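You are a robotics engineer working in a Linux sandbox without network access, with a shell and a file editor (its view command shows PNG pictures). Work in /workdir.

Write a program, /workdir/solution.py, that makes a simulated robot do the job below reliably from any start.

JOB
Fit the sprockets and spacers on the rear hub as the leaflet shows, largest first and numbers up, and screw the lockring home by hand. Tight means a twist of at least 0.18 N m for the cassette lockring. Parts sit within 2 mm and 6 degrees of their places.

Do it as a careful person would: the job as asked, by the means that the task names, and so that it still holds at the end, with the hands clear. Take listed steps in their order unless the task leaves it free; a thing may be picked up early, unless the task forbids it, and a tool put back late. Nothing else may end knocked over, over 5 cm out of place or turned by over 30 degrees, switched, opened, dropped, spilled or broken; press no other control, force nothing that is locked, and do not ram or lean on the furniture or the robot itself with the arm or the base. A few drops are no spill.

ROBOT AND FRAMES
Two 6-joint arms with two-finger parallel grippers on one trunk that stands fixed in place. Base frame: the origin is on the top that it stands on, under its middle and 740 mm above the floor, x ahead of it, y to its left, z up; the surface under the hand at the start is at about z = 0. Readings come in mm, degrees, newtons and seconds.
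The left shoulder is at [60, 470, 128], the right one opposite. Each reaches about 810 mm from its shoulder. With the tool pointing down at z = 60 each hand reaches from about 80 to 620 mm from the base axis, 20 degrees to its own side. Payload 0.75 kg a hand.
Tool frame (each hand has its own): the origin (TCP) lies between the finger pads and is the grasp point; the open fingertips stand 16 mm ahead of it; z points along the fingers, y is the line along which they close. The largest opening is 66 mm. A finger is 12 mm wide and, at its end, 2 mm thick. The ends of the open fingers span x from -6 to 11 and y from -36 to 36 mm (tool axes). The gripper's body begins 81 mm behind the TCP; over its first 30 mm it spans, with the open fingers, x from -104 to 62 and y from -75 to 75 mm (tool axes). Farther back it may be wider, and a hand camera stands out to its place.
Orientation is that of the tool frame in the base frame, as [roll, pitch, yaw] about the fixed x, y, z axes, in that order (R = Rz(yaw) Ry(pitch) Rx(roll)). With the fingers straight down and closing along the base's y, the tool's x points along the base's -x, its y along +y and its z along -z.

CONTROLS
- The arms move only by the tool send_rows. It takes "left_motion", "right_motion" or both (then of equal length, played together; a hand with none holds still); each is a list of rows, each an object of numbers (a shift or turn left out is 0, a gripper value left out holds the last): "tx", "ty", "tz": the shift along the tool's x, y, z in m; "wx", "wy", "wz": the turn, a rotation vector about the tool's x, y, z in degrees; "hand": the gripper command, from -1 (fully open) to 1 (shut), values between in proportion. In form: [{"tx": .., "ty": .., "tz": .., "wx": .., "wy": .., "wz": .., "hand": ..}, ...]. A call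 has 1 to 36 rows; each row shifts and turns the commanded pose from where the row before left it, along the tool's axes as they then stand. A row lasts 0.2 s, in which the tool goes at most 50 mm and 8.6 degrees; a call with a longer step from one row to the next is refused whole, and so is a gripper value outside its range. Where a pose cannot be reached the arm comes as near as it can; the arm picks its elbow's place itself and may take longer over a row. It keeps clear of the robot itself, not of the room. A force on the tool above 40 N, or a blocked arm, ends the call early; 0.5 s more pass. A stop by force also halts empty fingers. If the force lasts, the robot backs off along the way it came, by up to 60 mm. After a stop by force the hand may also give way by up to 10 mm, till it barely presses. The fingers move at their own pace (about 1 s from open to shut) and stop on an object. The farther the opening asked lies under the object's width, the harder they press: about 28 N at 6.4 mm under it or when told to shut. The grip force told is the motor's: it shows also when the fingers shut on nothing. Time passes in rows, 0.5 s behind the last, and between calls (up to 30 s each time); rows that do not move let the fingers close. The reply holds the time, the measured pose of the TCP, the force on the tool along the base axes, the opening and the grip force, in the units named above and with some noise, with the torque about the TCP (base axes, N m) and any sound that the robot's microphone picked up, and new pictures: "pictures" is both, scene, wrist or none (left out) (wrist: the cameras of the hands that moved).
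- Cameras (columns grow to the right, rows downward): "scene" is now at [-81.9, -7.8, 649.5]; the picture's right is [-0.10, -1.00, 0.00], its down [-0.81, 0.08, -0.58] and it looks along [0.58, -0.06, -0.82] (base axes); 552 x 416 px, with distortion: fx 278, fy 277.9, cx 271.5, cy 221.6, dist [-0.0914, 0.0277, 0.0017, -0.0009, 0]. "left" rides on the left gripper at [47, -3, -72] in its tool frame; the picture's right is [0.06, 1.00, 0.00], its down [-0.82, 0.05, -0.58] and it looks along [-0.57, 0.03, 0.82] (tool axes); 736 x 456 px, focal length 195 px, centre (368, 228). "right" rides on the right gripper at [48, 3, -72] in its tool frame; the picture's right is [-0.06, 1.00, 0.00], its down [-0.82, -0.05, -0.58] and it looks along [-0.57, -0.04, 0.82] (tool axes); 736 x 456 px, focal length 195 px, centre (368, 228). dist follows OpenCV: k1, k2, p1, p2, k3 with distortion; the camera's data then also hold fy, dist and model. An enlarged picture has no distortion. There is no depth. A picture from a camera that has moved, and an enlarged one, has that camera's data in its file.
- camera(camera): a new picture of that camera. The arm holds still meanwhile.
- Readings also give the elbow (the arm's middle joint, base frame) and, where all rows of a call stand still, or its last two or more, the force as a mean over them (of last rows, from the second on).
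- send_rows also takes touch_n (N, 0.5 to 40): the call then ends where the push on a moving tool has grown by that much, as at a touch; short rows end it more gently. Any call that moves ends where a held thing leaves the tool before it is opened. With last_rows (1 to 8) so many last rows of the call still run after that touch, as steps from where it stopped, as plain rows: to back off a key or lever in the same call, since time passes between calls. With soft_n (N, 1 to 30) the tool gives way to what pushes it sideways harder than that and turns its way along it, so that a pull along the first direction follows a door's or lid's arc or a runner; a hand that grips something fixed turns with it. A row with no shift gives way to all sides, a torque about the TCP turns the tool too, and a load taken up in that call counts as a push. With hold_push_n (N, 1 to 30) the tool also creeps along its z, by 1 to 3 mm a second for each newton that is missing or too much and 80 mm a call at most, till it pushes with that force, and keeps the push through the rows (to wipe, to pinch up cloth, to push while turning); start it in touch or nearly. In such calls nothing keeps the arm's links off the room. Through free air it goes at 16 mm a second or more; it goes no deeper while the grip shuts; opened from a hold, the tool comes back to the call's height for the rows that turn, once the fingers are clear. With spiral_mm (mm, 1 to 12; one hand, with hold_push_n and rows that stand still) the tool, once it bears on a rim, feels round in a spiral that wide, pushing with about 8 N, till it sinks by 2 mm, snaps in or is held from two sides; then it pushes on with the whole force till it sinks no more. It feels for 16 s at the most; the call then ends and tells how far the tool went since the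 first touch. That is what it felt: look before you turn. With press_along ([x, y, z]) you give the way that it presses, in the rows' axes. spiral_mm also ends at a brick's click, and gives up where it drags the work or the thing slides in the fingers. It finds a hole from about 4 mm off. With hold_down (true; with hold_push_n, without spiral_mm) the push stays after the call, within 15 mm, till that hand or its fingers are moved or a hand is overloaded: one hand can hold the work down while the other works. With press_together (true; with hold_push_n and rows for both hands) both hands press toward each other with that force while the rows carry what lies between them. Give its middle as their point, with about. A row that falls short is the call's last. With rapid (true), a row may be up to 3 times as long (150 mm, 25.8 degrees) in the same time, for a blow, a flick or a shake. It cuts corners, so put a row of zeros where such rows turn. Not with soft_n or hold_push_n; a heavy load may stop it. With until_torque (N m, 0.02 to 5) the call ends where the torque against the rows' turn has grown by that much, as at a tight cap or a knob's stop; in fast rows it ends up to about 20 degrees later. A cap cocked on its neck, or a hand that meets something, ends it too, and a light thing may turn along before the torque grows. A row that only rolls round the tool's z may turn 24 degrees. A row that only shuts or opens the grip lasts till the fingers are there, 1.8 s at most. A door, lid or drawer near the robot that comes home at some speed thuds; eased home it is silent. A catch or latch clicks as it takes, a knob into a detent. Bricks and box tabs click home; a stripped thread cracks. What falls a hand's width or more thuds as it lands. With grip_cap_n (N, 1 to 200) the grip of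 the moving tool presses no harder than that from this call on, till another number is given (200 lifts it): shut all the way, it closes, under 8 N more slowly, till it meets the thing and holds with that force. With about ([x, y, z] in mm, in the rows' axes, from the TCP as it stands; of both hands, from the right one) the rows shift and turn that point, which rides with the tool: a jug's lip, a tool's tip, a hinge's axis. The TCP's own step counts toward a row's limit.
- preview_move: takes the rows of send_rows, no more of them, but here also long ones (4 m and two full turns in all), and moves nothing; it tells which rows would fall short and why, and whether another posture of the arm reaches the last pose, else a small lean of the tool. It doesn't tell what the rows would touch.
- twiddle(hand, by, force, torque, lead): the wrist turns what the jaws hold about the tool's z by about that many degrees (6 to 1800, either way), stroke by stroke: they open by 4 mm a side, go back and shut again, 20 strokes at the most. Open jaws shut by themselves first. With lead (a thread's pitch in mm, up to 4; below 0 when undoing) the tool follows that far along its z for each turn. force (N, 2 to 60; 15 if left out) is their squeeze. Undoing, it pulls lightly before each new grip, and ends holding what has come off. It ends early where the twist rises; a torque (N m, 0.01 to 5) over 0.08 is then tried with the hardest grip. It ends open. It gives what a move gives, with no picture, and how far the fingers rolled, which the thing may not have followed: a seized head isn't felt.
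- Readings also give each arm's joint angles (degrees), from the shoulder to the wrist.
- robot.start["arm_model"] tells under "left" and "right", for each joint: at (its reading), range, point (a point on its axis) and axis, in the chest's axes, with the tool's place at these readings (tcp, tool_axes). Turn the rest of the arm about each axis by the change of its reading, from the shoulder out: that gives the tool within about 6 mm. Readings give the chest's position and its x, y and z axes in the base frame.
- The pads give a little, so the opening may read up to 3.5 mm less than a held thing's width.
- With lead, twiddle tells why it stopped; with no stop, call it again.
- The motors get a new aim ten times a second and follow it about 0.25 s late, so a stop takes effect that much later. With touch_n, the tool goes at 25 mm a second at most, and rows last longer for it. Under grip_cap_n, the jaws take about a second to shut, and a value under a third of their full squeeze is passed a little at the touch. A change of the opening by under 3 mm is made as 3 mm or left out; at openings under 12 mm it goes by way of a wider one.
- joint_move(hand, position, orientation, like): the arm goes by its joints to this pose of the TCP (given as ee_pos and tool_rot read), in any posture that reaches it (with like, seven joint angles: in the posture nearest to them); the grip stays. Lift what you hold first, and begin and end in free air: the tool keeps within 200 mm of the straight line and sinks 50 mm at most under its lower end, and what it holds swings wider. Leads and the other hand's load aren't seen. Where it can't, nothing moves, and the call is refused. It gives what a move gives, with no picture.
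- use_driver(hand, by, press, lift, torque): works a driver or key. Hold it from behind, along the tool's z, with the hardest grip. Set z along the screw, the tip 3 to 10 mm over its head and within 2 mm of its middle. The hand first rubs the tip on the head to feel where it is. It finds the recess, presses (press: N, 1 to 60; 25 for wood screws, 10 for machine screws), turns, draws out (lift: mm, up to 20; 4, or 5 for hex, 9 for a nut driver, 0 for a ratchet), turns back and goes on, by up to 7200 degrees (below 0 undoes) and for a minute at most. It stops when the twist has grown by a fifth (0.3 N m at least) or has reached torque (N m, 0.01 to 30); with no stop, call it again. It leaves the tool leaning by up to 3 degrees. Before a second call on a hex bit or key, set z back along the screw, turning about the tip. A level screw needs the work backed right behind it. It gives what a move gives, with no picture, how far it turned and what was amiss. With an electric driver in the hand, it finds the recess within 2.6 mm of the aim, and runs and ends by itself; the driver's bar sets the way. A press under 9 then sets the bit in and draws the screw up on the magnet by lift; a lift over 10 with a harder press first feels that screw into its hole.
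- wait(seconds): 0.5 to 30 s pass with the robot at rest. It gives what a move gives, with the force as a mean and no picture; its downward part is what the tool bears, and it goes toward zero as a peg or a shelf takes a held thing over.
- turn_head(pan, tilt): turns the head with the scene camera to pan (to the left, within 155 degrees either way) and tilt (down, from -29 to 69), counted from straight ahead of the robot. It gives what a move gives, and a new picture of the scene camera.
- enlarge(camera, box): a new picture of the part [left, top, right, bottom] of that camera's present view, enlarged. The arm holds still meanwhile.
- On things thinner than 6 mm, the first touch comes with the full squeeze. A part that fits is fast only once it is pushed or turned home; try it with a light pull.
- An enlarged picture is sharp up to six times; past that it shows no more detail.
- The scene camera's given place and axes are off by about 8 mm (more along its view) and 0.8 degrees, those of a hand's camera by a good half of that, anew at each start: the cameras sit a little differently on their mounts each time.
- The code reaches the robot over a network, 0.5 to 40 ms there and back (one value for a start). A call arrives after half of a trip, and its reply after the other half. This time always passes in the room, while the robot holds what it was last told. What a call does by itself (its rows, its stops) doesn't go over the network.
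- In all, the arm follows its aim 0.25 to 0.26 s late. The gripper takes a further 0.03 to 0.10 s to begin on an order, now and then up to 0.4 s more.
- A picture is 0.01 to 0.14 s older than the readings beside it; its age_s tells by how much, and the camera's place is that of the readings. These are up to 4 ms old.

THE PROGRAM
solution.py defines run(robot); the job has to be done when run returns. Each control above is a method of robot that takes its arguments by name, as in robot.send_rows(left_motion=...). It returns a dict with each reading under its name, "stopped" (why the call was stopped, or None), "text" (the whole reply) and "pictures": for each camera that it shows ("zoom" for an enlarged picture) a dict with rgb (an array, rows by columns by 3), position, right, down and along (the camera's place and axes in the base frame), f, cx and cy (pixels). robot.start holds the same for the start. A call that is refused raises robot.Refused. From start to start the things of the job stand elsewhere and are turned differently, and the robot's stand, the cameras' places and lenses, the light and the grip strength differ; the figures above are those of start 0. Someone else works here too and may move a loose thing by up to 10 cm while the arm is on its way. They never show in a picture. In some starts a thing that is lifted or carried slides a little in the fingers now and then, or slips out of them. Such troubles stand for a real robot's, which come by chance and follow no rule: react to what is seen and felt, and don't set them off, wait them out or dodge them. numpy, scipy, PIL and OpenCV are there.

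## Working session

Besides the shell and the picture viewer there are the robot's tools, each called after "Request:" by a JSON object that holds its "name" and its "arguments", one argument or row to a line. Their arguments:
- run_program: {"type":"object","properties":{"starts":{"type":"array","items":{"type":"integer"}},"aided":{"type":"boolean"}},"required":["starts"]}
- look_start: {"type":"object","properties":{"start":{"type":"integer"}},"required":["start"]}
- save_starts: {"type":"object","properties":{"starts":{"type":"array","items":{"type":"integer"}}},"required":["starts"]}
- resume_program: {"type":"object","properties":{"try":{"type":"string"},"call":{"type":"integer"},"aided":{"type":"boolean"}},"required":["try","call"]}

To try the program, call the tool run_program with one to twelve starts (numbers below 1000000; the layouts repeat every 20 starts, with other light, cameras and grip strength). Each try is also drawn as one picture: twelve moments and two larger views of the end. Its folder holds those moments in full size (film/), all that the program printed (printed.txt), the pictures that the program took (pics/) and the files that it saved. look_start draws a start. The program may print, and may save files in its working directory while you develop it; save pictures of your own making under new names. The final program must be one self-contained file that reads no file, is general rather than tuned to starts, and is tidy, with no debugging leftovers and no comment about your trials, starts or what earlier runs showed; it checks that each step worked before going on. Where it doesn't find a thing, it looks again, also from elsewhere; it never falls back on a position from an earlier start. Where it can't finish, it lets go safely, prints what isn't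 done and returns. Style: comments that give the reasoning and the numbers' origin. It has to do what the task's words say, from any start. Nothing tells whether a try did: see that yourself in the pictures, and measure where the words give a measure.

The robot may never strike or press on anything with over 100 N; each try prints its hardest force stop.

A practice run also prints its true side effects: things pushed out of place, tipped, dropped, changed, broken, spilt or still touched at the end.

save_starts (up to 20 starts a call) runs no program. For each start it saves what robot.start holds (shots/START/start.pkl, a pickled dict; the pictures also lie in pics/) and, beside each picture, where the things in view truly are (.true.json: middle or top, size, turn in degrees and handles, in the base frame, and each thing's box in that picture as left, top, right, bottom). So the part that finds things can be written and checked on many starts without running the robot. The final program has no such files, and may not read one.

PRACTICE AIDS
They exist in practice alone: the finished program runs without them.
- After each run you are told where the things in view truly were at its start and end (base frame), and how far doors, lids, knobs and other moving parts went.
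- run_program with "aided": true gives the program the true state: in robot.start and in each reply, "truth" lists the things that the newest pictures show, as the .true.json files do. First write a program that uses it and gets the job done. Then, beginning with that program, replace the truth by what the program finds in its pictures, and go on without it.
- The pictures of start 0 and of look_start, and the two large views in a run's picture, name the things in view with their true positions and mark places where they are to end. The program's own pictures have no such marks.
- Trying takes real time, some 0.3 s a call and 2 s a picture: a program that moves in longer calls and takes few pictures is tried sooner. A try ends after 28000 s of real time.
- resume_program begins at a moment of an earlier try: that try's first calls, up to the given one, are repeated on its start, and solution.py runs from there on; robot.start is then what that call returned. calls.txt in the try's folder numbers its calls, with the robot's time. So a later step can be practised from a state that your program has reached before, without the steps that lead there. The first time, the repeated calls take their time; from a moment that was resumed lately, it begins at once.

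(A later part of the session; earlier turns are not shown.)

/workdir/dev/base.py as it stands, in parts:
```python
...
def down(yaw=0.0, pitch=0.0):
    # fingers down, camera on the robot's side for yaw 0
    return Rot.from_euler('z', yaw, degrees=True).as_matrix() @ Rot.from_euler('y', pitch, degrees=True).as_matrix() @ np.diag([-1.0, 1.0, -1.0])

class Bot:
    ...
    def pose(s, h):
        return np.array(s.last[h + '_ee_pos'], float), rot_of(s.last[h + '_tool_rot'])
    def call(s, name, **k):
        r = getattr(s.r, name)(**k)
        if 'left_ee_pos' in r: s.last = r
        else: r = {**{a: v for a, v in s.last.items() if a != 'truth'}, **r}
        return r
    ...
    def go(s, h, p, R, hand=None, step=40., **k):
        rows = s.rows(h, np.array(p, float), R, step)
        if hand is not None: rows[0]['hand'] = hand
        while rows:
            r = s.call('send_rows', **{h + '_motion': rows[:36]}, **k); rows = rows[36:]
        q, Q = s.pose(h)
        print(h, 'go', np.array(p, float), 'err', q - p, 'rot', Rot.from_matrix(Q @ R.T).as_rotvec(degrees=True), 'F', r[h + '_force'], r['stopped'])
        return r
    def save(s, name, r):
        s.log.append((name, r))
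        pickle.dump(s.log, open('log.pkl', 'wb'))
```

Request:
{"name": "run_program", "arguments": {
  "starts": [0],
  "aided": true
}}

```text
start 0: the program ran to its end; ended at 19 s after 37 calls; force stops 0; side effects: none; picture: runs/004_start0/film.png
truly, at the start (base frame, mm): sprocket cluster middle [385.0, 195.0, 54.0], turned -90.0 degrees; spacer ring middle [260.0, 245.0, 50.0], turned -90.0 degrees; seventeen-tooth sprocket middle [400.0, -195.0, 49.0], turned -90.0 degrees; spacer ring middle [260.0, 177.0, 50.0], turned -90.0 degrees; fifteen-tooth sprocket middle [275.0, -95.0, 49.0], turned -90.0 degrees; spacer ring middle [260.0, 109.0, 50.0], turned -90.0 degrees; thirteen-tooth sprocket middle [395.0, -90.0, 49.0], turned -90.0 degrees; collared sprocket middle [275.0, -190.0, 51.0], turned -90.0 degrees; cassette lockring middle [258.0, 20.0, 37.0], turned -90.0 degrees; rear hub middle [370.0, 20.0, 92.0], turned -90.0 degrees; cassette work board middle [340.0, 20.0, 26.0], turned -90.0 degrees; cassette leaflet middle [609.0, 77.0, 133.0], turned -84.0 degrees
truly, at the end (base frame, mm): sprocket cluster middle [385.0, 195.0, 54.0], turned -90.0 degrees; spacer ring middle [260.0, 245.0, 50.0], turned -90.0 degrees; seventeen-tooth sprocket middle [400.0, -195.0, 49.0], turned -90.0 degrees; spacer ring middle [260.0, 177.0, 50.0], turned -90.0 degrees; fifteen-tooth sprocket middle [275.0, -95.0, 49.0], turned -90.0 degrees; spacer ring middle [260.0, 109.0, 50.0], turned -90.0 degrees; thirteen-tooth sprocket middle [395.0, -90.0, 49.0], turned -90.0 degrees; collared sprocket middle [275.0, -190.0, 51.0], turned -90.0 degrees; cassette lockring middle [258.0, 20.0, 37.0], turned -90.0 degrees; rear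 hub middle [370.0, 20.0, 92.0], turned -90.0 degrees; cassette work board middle [340.0, 20.0, 26.0], turned -90.0 degrees; cassette leaflet middle [609.0, 77.0, 133.0], turned -84.0 degrees
: 0, 'foot_top_z': [30.0, 153.0]}, {'name': 'cassette work board', 'centre': [340.0, 20.0, 26.0], 'size': [540.0, 260.0, 52.0], 'yaw': -90.0, 'tilt': 0, 'foot_top_z': [0.0, 52.0]}, {'name': 'cassette leaflet', 'centre': [609.0, 77.0, 133.0], 'size': [420.0, 193.0, 265.0], 'yaw': -84.0, 'tilt': 0, 'foot_top_z': [0.0, 265.0]}]
left go [250. 330. 250.] err [-0.3 -1.4 -1.4] rot [-0.2  0.2 -0.1] F [3.4, -2.2, 2.8] None
clock: 1.9
left_ee_pos: [249.7, 328.6, 248.6]
left_tool_rot: [-179.8, -0.2, 179.9]
left_force: [3.4, -2.2, 2.8]
left_moment: [0.14, 0.17, -0.01]
left_opening: 66.1
left_gripper_force: 0.1
left_joint angles: [36.5, -23.0, 0.0, 109.0, 0.3, 94.1, 36.4]
left_elbow: [10.0, 507.0, 426.9]
right_ee_pos: [318.5, -150.3, 267.3]
right_tool_rot: [-179.4, -0.6, -179.7]
right_force: [-1.1, -1.8, -0.3]
right_moment: [-0.04, -0.05, -0.02]
right_opening: 66.1
right_gripper_force: 0.2
right_joint angles: [51.0, 11.9, 0.0, 67.1, 0.1, 102.0, 50.6]
right_elbow: [136.2, -377.1, 408.9]
left joints allow a turn about the tool's z of: [210.0, -140.0]
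chest position: [-0.2, 0.0, 128.1]
chest axes: [[1.0, 0.0, 0.0], [0.0, 1.0, 0.0], [0.0, 0.0, 1.0]]
head pan, tilt: [-5.6, 54.7]
right go [ 250. -330.  250.] err [ 2.1  1.4 -0.6] rot [ 0.4 -0.  -0.1] F [2.6, 2.3, 2.9] None
taken
6.38 times; it has an f, cx and cy of its own
{'position': array([-81.9,  -7.7, 649.5]), 'right': array([-0.1, -1. ,  0. ]), 'down': array([-0.81,  0.08, -0.58]), 'along': array([ 0.58, -0.06, -0.82]), 'f': 1773.5, 'cx': 430.0, 'cy': 299.2, 'age_s': 0.039, 'rgb': (417, 552, 3)}
right go [ 400. -195.  110.] err [-2.4 -6.4  1.7] rot [-0.3  0.5 -0.1] F [-4.2, -4.6, -0.8] None
right go [395. -90. 110.] err [-1.3  3.  -1.3] rot [ 0.1 -0.1  0.5] F [-5.8, -8.3, -1.9] None
right go [275. -95. 110.] err [ 4.3  5.6 -8.2] rot [-1.1 -0.1  0.2] F [4.4, 8.1, 0.0] None
right go [ 275. -190.  110.] err [-4.   1.4  3. ] rot [ 0.3 -0.2 -0.6] F [4.4, 5.1, -0.5] None
right go [258.  20. 110.] err [-2.4 -5.9  2.8] rot [ 0.3 -0.4  0.1] F [-3.9, -10.2, -2.0] None
right go [258.  20. 210.] err [-0.2  3.   3.2] rot [ 0.2 -0.2  0.2] F [-4.8, -8.7, -3.7] None
right go [370.  20. 210.] err [-98.4   1.3   2.7] rot [ 0.2 -0.2 -0.2] F [-3.6, -7.1, -2.6] None
right go [ 250. -330.  250.] err [ 6.  -1.3 -1.1] rot [ 0.6  0.1 -0. ] F [3.0, 2.1, 2.5] None
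left go [385. 195. 130.] err [-1.6  0.1  3.9] rot [ 0.   0.4 -0. ] F [-4.3, 3.2, -0.4] None
left go [260. 177. 110.] err [ 2.2 -1.1 -5.6] rot [ 0.5 -0.1 -0.1] F [4.1, -6.2, -0.4] None
```

```bash
cd /workdir && ls runs/004_start0/pics/*.png | xargs -n1 basename | tr '\n' ' '; cat > dev/mont.py <<'EOF'
import sys
from PIL import Image, ImageDraw
out=sys.argv[1]; cols=int(sys.argv[2]); sc=float(sys.argv[3]); fs=sys.argv[4:]
ims=[Image.open(f).convert('RGB') for f in fs]
ims=[i.resize((int(i.width*sc),int(i.height*sc)),Image.LANCZOS) for i in ims]
w=max(i.width for i in ims);h=max(i.height for i in ims)
W=Image.new('RGB',(w*cols,h*((len(ims)+cols-1)//cols)))
for k,(i,f) in enumerate(zip(ims,fs)):
    W.paste(i,(w*(k%cols),h*(k//cols)))
    ImageDraw.Draw(W).text((w*(k%cols)+3,h*(k//cols)+3),f.split('/')[-1],fill=(0,255,0))
W.save(out)
EOF
python3 dev/mont.py /tmp/a.png 2 1.5 runs/004_start0/pics/00[5-8]_zoom.png;python3 dev/mont.py /tmp/b.png 2 1.5 runs/004_start0/pics/{004,009,010,011}_zoom.png
```

```text
000_left.png 000_right.png 000_scene.png 003_scene.png 004_zoom.png 005_zoom.png 006_zoom.png 007_zoom.png 008_zoom.png 009_zoom.png 010_zoom.png 011_zoom.png 013_right.png 014_zoom.png 016_right.png 017_zoom.png 019_right.png 020_zoom.png 023_right.png 024_zoom.png 026_right.png 027_zoom.png 030_right.png 031_zoom.png 035_left.png 036_zoom.png 038_left.png 039_zoom.png 
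```

View /tmp/a.png

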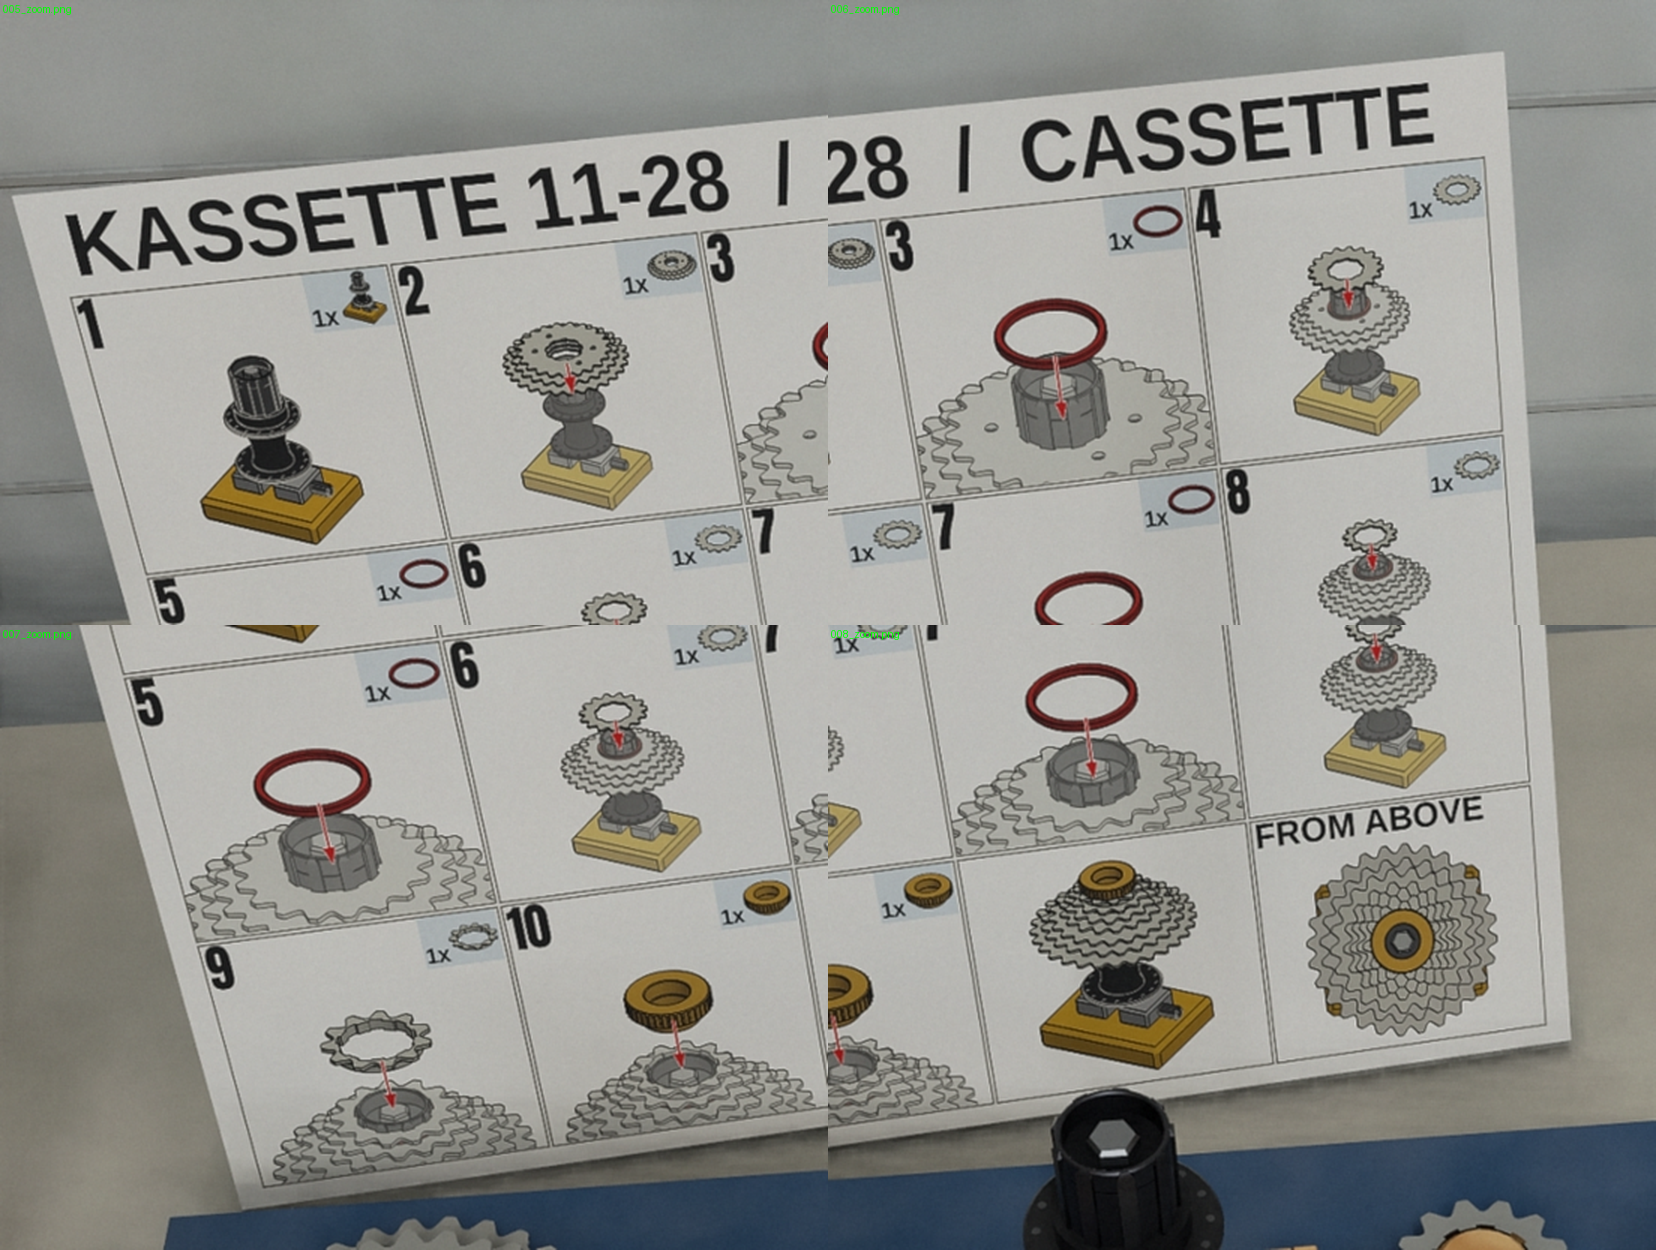

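View /tmp/b.png

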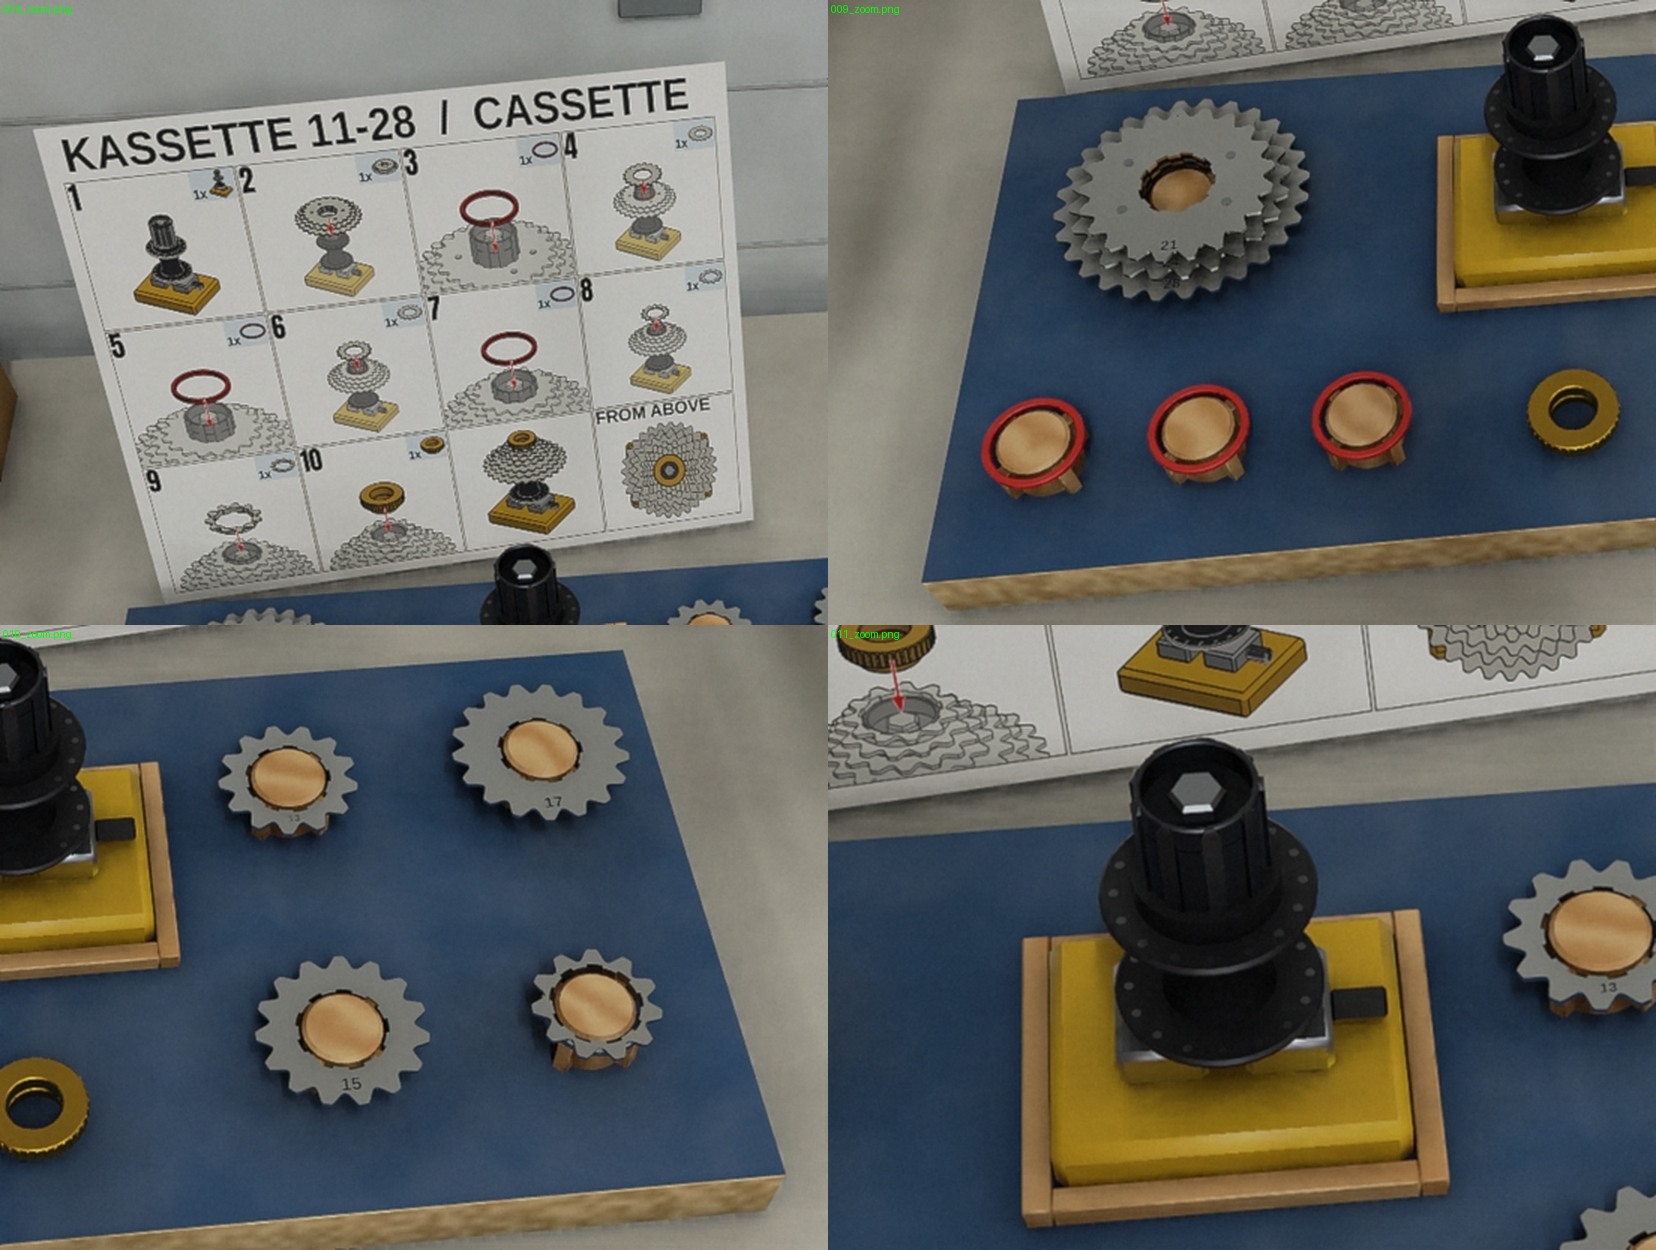

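```bash
cd /workdir/runs/004_start0/pics && python3 /workdir/dev/mont.py /tmp/a.png 3 0.9 013_right.png 014_zoom.png 017_zoom.png 020_zoom.png 024_zoom.png 026_right.png 027_zoom.png 030_right.png 031_zoom.png 035_left.png 036_zoom.png 039_zoom.png
```

```text
(no output)
```

View /tmp/a.png

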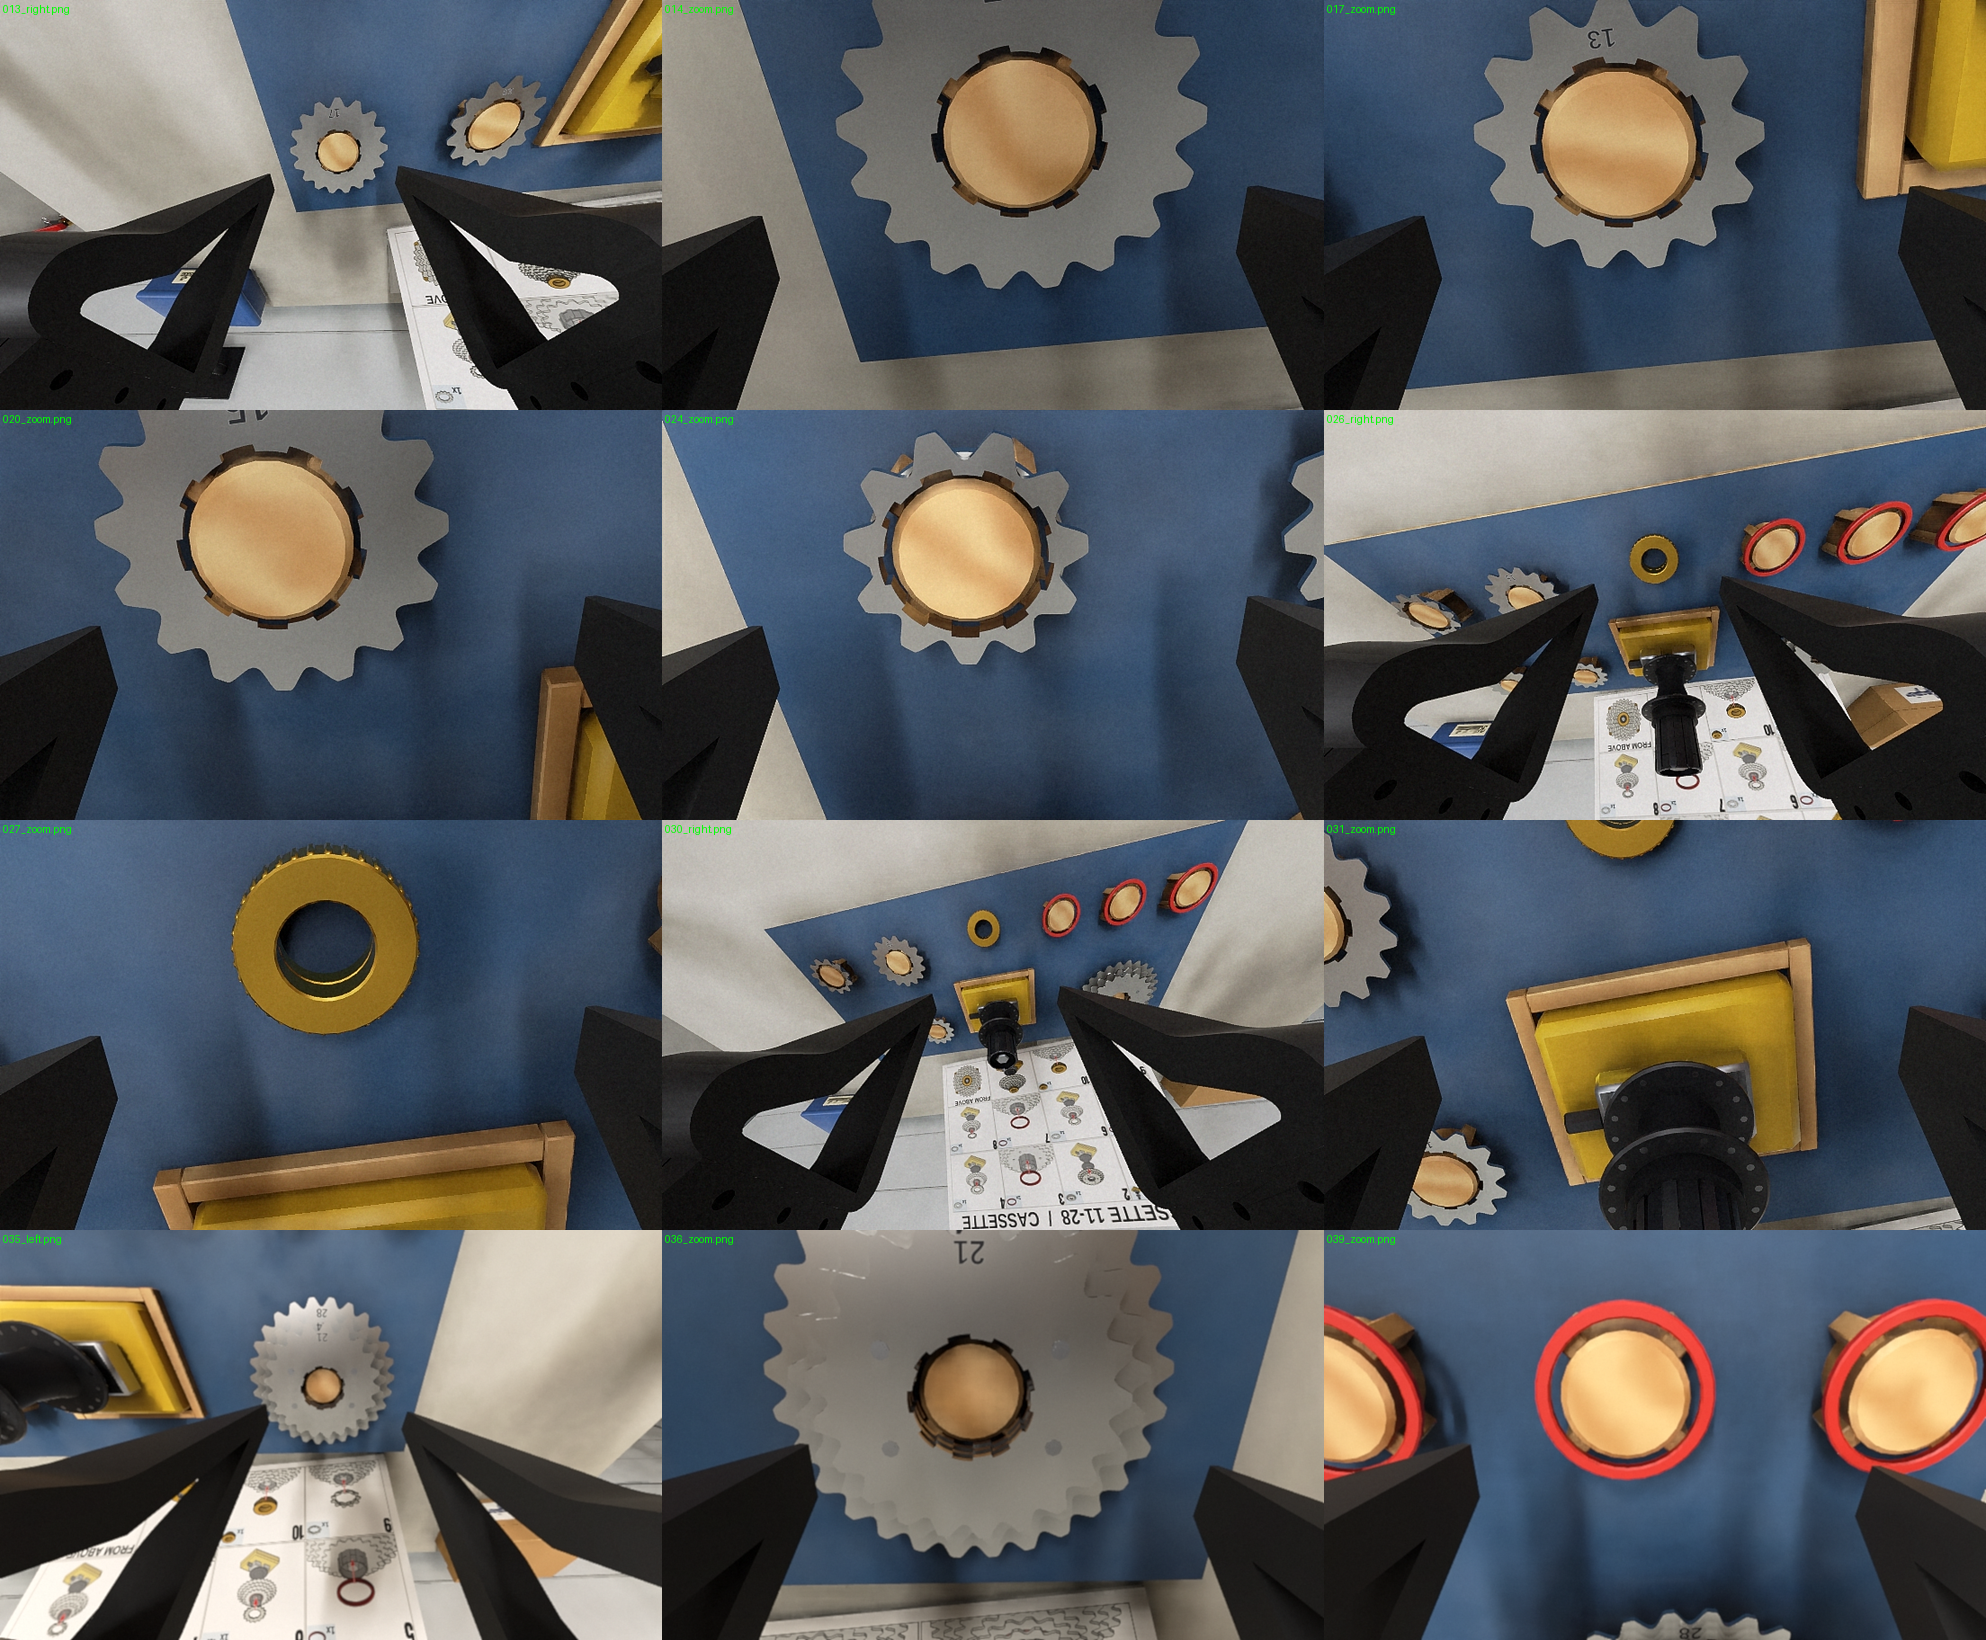

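```bash
cd /workdir && cat > dev/e2.py <<'EOF'
def proj(pic, P):
    d = np.array(P, float) - pic['position']
    z = d @ pic['along']
    return np.array([pic['cx'] + pic['f'] * (d @ pic['right']) / z, pic['cy'] + pic['f'] * (d @ pic['down']) / z])
def run(robot):
    b = Bot(robot)
    b.go('right', [250, -330, 250], down())
    b.go('left', [370, 20, 185], down(-20))
    t0=time.time()
    def step(d, n, still=0):
        for i in range(n):
            p0,R0=b.pose('left')
            t=down(-20).T@np.array(d)/1000
            r=b.call('send_rows', left_motion=[dict(tx=t[0],ty=t[1],tz=t[2])]+[{}]*still)
            p,R=b.pose('left')
            print(d, r['clock'], p, p-p0, r['left_tool_rot'], r['left_force'], r['left_joint angles'])
    step([0,0,0],3)
    step([1,0,0],8); step([-1,0,0],14); step([1,0,0],6)
    step([0,1,0],10); step([0,-1,0],16); step([0,1,0],6)
    step([0,0,1],8); step([0,0,-1],12);step([0,0,0],3)
    print('real',time.time()-t0)
    for yaw,pitch,p in ((-20,0,[370,20,185]),(-60,0,[370,20,185]),(-60,0,[385,-10,185]),(20,0,[370,20,185]),(-100,0,[370,20,185]),(-60,-35,[365,30,170]),(-60,-55,[365,30,175])):
        b.go('left', p, down(yaw,pitch))
        r = b.call('camera', camera='left'); b.save('hub', r)
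        c = proj(r['pictures']['left'], [370,20,145])
        r = b.call('enlarge', camera='left', box=[c[0]-100,c[1]-62,c[0]+100,c[1]+62]); b.save('hubz', r)
    b.go('left', [300,100,220], down(0))
    for R in (down(0), down(90)):
        b.go('left', [250,100,220], R)
        r=b.call('send_rows', left_motion=[dict(hand=0.5),{},{}])
        r = b.call('camera', camera='scene'); b.save('scene', r)
        c = proj(r['pictures']['scene'], [250,100,255])
        r = b.call('enlarge', camera='scene', box=[c[0]-60,c[1]-45,c[0]+60,c[1]+45]); b.save('fz', r)
    print('real',time.time()-t0)
EOF
cat dev/base.py dev/e2.py > solution.py
```

```text
(no output)
```

Request:
{"name": "run_program", "arguments": {
  "starts": [0]
}}

```text
start 0: the program ran to its end; ended at 89 s after 118 calls; force stops 0; side effects: none; picture: runs/005_start0/film.png
truly, at the start (base frame, mm): sprocket cluster middle [385.0, 195.0, 54.0], turned -90.0 degrees; spacer ring middle [260.0, 245.0, 50.0], turned -90.0 degrees; seventeen-tooth sprocket middle [400.0, -195.0, 49.0], turned -90.0 degrees; spacer ring middle [260.0, 177.0, 50.0], turned -90.0 degrees; fifteen-tooth sprocket middle [275.0, -95.0, 49.0], turned -90.0 degrees; spacer ring middle [260.0, 109.0, 50.0], turned -90.0 degrees; thirteen-tooth sprocket middle [395.0, -90.0, 49.0], turned -90.0 degrees; collared sprocket middle [275.0, -190.0, 51.0], turned -90.0 degrees; cassette lockring middle [258.0, 20.0, 37.0], turned -90.0 degrees; rear hub middle [370.0, 20.0, 92.0], turned -90.0 degrees; cassette work board middle [340.0, 20.0, 26.0], turned -90.0 degrees; cassette leaflet middle [609.0, 77.0, 133.0], turned -84.0 degrees
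truly, at the end (base frame, mm): sprocket cluster middle [385.0, 195.0, 54.0], turned -90.0 degrees; spacer ring middle [260.0, 245.0, 50.0], turned -90.0 degrees; seventeen-tooth sprocket middle [400.0, -195.0, 49.0], turned -90.0 degrees; spacer ring middle [260.0, 177.0, 50.0], turned -90.0 degrees; fifteen-tooth sprocket middle [275.0, -95.0, 49.0], turned -90.0 degrees; spacer ring middle [260.0, 109.0, 50.0], turned -90.0 degrees; thirteen-tooth sprocket middle [395.0, -90.0, 49.0], turned -90.0 degrees; collared sprocket middle [275.0, -190.0, 51.0], turned -90.0 degrees; cassette lockring middle [258.0, 20.0, 37.0], turned -90.0 degrees; rear hub middle [370.0, 20.0, 92.0], turned -90.0 degrees; cassette work board middle [340.0, 20.0, 26.0], turned -90.0 degrees; cassette leaflet middle [609.0, 77.0, 133.0], turned -84.0 degrees
1] [55.8, 50.8, 0.0, 18.5, 0.0, 112.1, 35.6]
[0, 0, -1] 58.8 [367.6  19.3 175.6] [ 0.9  0.6 -2.5] [179.1, -1.1, 160.0] [6.6, -12.2, 2.2] [55.7, 49.8, 0.0, 20.8, 0.0, 110.8, 35.6]
[0, 0, -1] 59.5 [368.   19.7 175.5] [ 0.4  0.4 -0.1] [179.1, -1.1, 160.0] [2.8, -4.1, -0.6] [55.6, 49.8, 0.0, 20.9, 0.0, 110.8, 35.6]
[0, 0, -1] 60.2 [367.7  19.3 175.4] [-0.3 -0.4 -0.1] [179.2, -1.0, 160.0] [-1.5, 1.5, -3.2] [55.7, 49.4, 0.0, 21.8, 0.0, 110.2, 35.6]
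[0, 0, -1] 60.9 [367.9  19.2 173.2] [ 0.2 -0.1 -2.2] [179.2, -1.1, 160.0] [7.7, -11.6, 2.5] [55.7, 49.0, 0.0, 23.0, 0.0, 109.5, 35.6]
[0, 0, -1] 61.6 [367.3  19.8 172.2] [-0.6  0.6 -1. ] [179.1, -1.1, 160.0] [8.9, -12.8, 3.5] [55.7, 48.1, 0.0, 24.9, 0.0, 108.5, 35.6]
[0, 0, -1] 62.4 [367.6  19.7 175.8] [ 0.3 -0.1  3.6] [179.5, -0.7, 160.0] [-2.4, 3.5, -4.0] [55.7, 47.8, 0.0, 24.7, 0.0, 108.4, 35.6]
[0, 0, -1] 63.1 [367.7  19.8 172.4] [ 0.1  0.1 -3.4] [179.2, -1.0, 160.0] [7.7, -11.5, 3.4] [55.7, 48.0, 0.0, 24.9, 0.0, 108.3, 35.6]
[0, 0, -1] 63.8 [367.6  19.9 169.7] [-0.1  0.1 -2.7] [179.1, -1.2, 160.0] [9.1, -13.5, 3.6] [55.7, 47.8, 0.0, 25.9, 0.0, 107.8, 35.6]
[0, 0, 0] 64.5 [367.7  19.8 169.5] [ 0.1 -0.1 -0.2] [179.1, -1.1, 160.0] [8.2, -13.8, 3.5] [55.7, 47.8, 0.0, 26.0, 0.0, 107.7, 35.6]
[0, 0, 0] 65.2 [367.7  19.8 169.6] [0.  0.  0.1] [179.1, -1.1, 160.0] [7.6, -13.2, 2.8] [55.7, 47.8, 0.0, 26.0, 0.0, 107.6, 35.6]
[0, 0, 0] 66.0 [367.7  19.9 169.7] [0.  0.1 0.1] [179.1, -1.1, 160.0] [8.4, -12.4, 3.9] [55.7, 47.8, 0.0, 26.1, 0.0, 107.6, 35.6]
real 33.90209341049194
left go [370.  20. 185.] err [-1.7  1.  10.8] rot [-0.86 -0.32 -0.  ] F [3.2, -4.2, 1.9] None
left go [370.  20. 185.] err [ 1.6  0.  -4.2] rot [ 0.05 -0.09  0.2 ] F [0.3, 1.2, -0.6] None
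left go [385. -10. 185.] err [-12.5  27.4   1.4] rot [-0.42 -0.47  0.  ] F [-3.5, 4.7, -0.8] None
left go [370.  20. 185.] err [  1.3  -0.1 -11.3] rot [ 0.84  0.62 -0.3 ] F [-1.8, 1.8, -2.3] None
left go [370.  20. 185.] err [-1.6  0.   6.9] rot [-0.27 -0.36  0.4 ] F [3.7, -5.5, 2.1] None
left go [365.  30. 170.] err [ 1.3  1.1 -5.5] rot [ 0.48  0.56 -0.37] F [6.0, -7.3, 0.6] None
left go [365.  30. 175.] err [-2.8 -2.5  0.4] rot [ 0.28 -0.5  -0.68] F [4.0, -6.3, -1.4] None
left go [300. 100. 220.] err [-1.2  3.3  9.2] rot [-1.4  -0.41  0.9 ] F [-4.1, 6.5, -3.9] None
left go [250. 100. 220.] err [ 1.7 -2.3 -5.4] rot [ 0.5  0.7 -0. ] F [1.9, -4.5, 0.3] None
left go [250. 100. 220.] err [ 1.2  0.1 -2.1] rot [ 0.1 -0.3 -0. ] F [3.7, -7.1, 1.3] None
real 56.37762141227722
```

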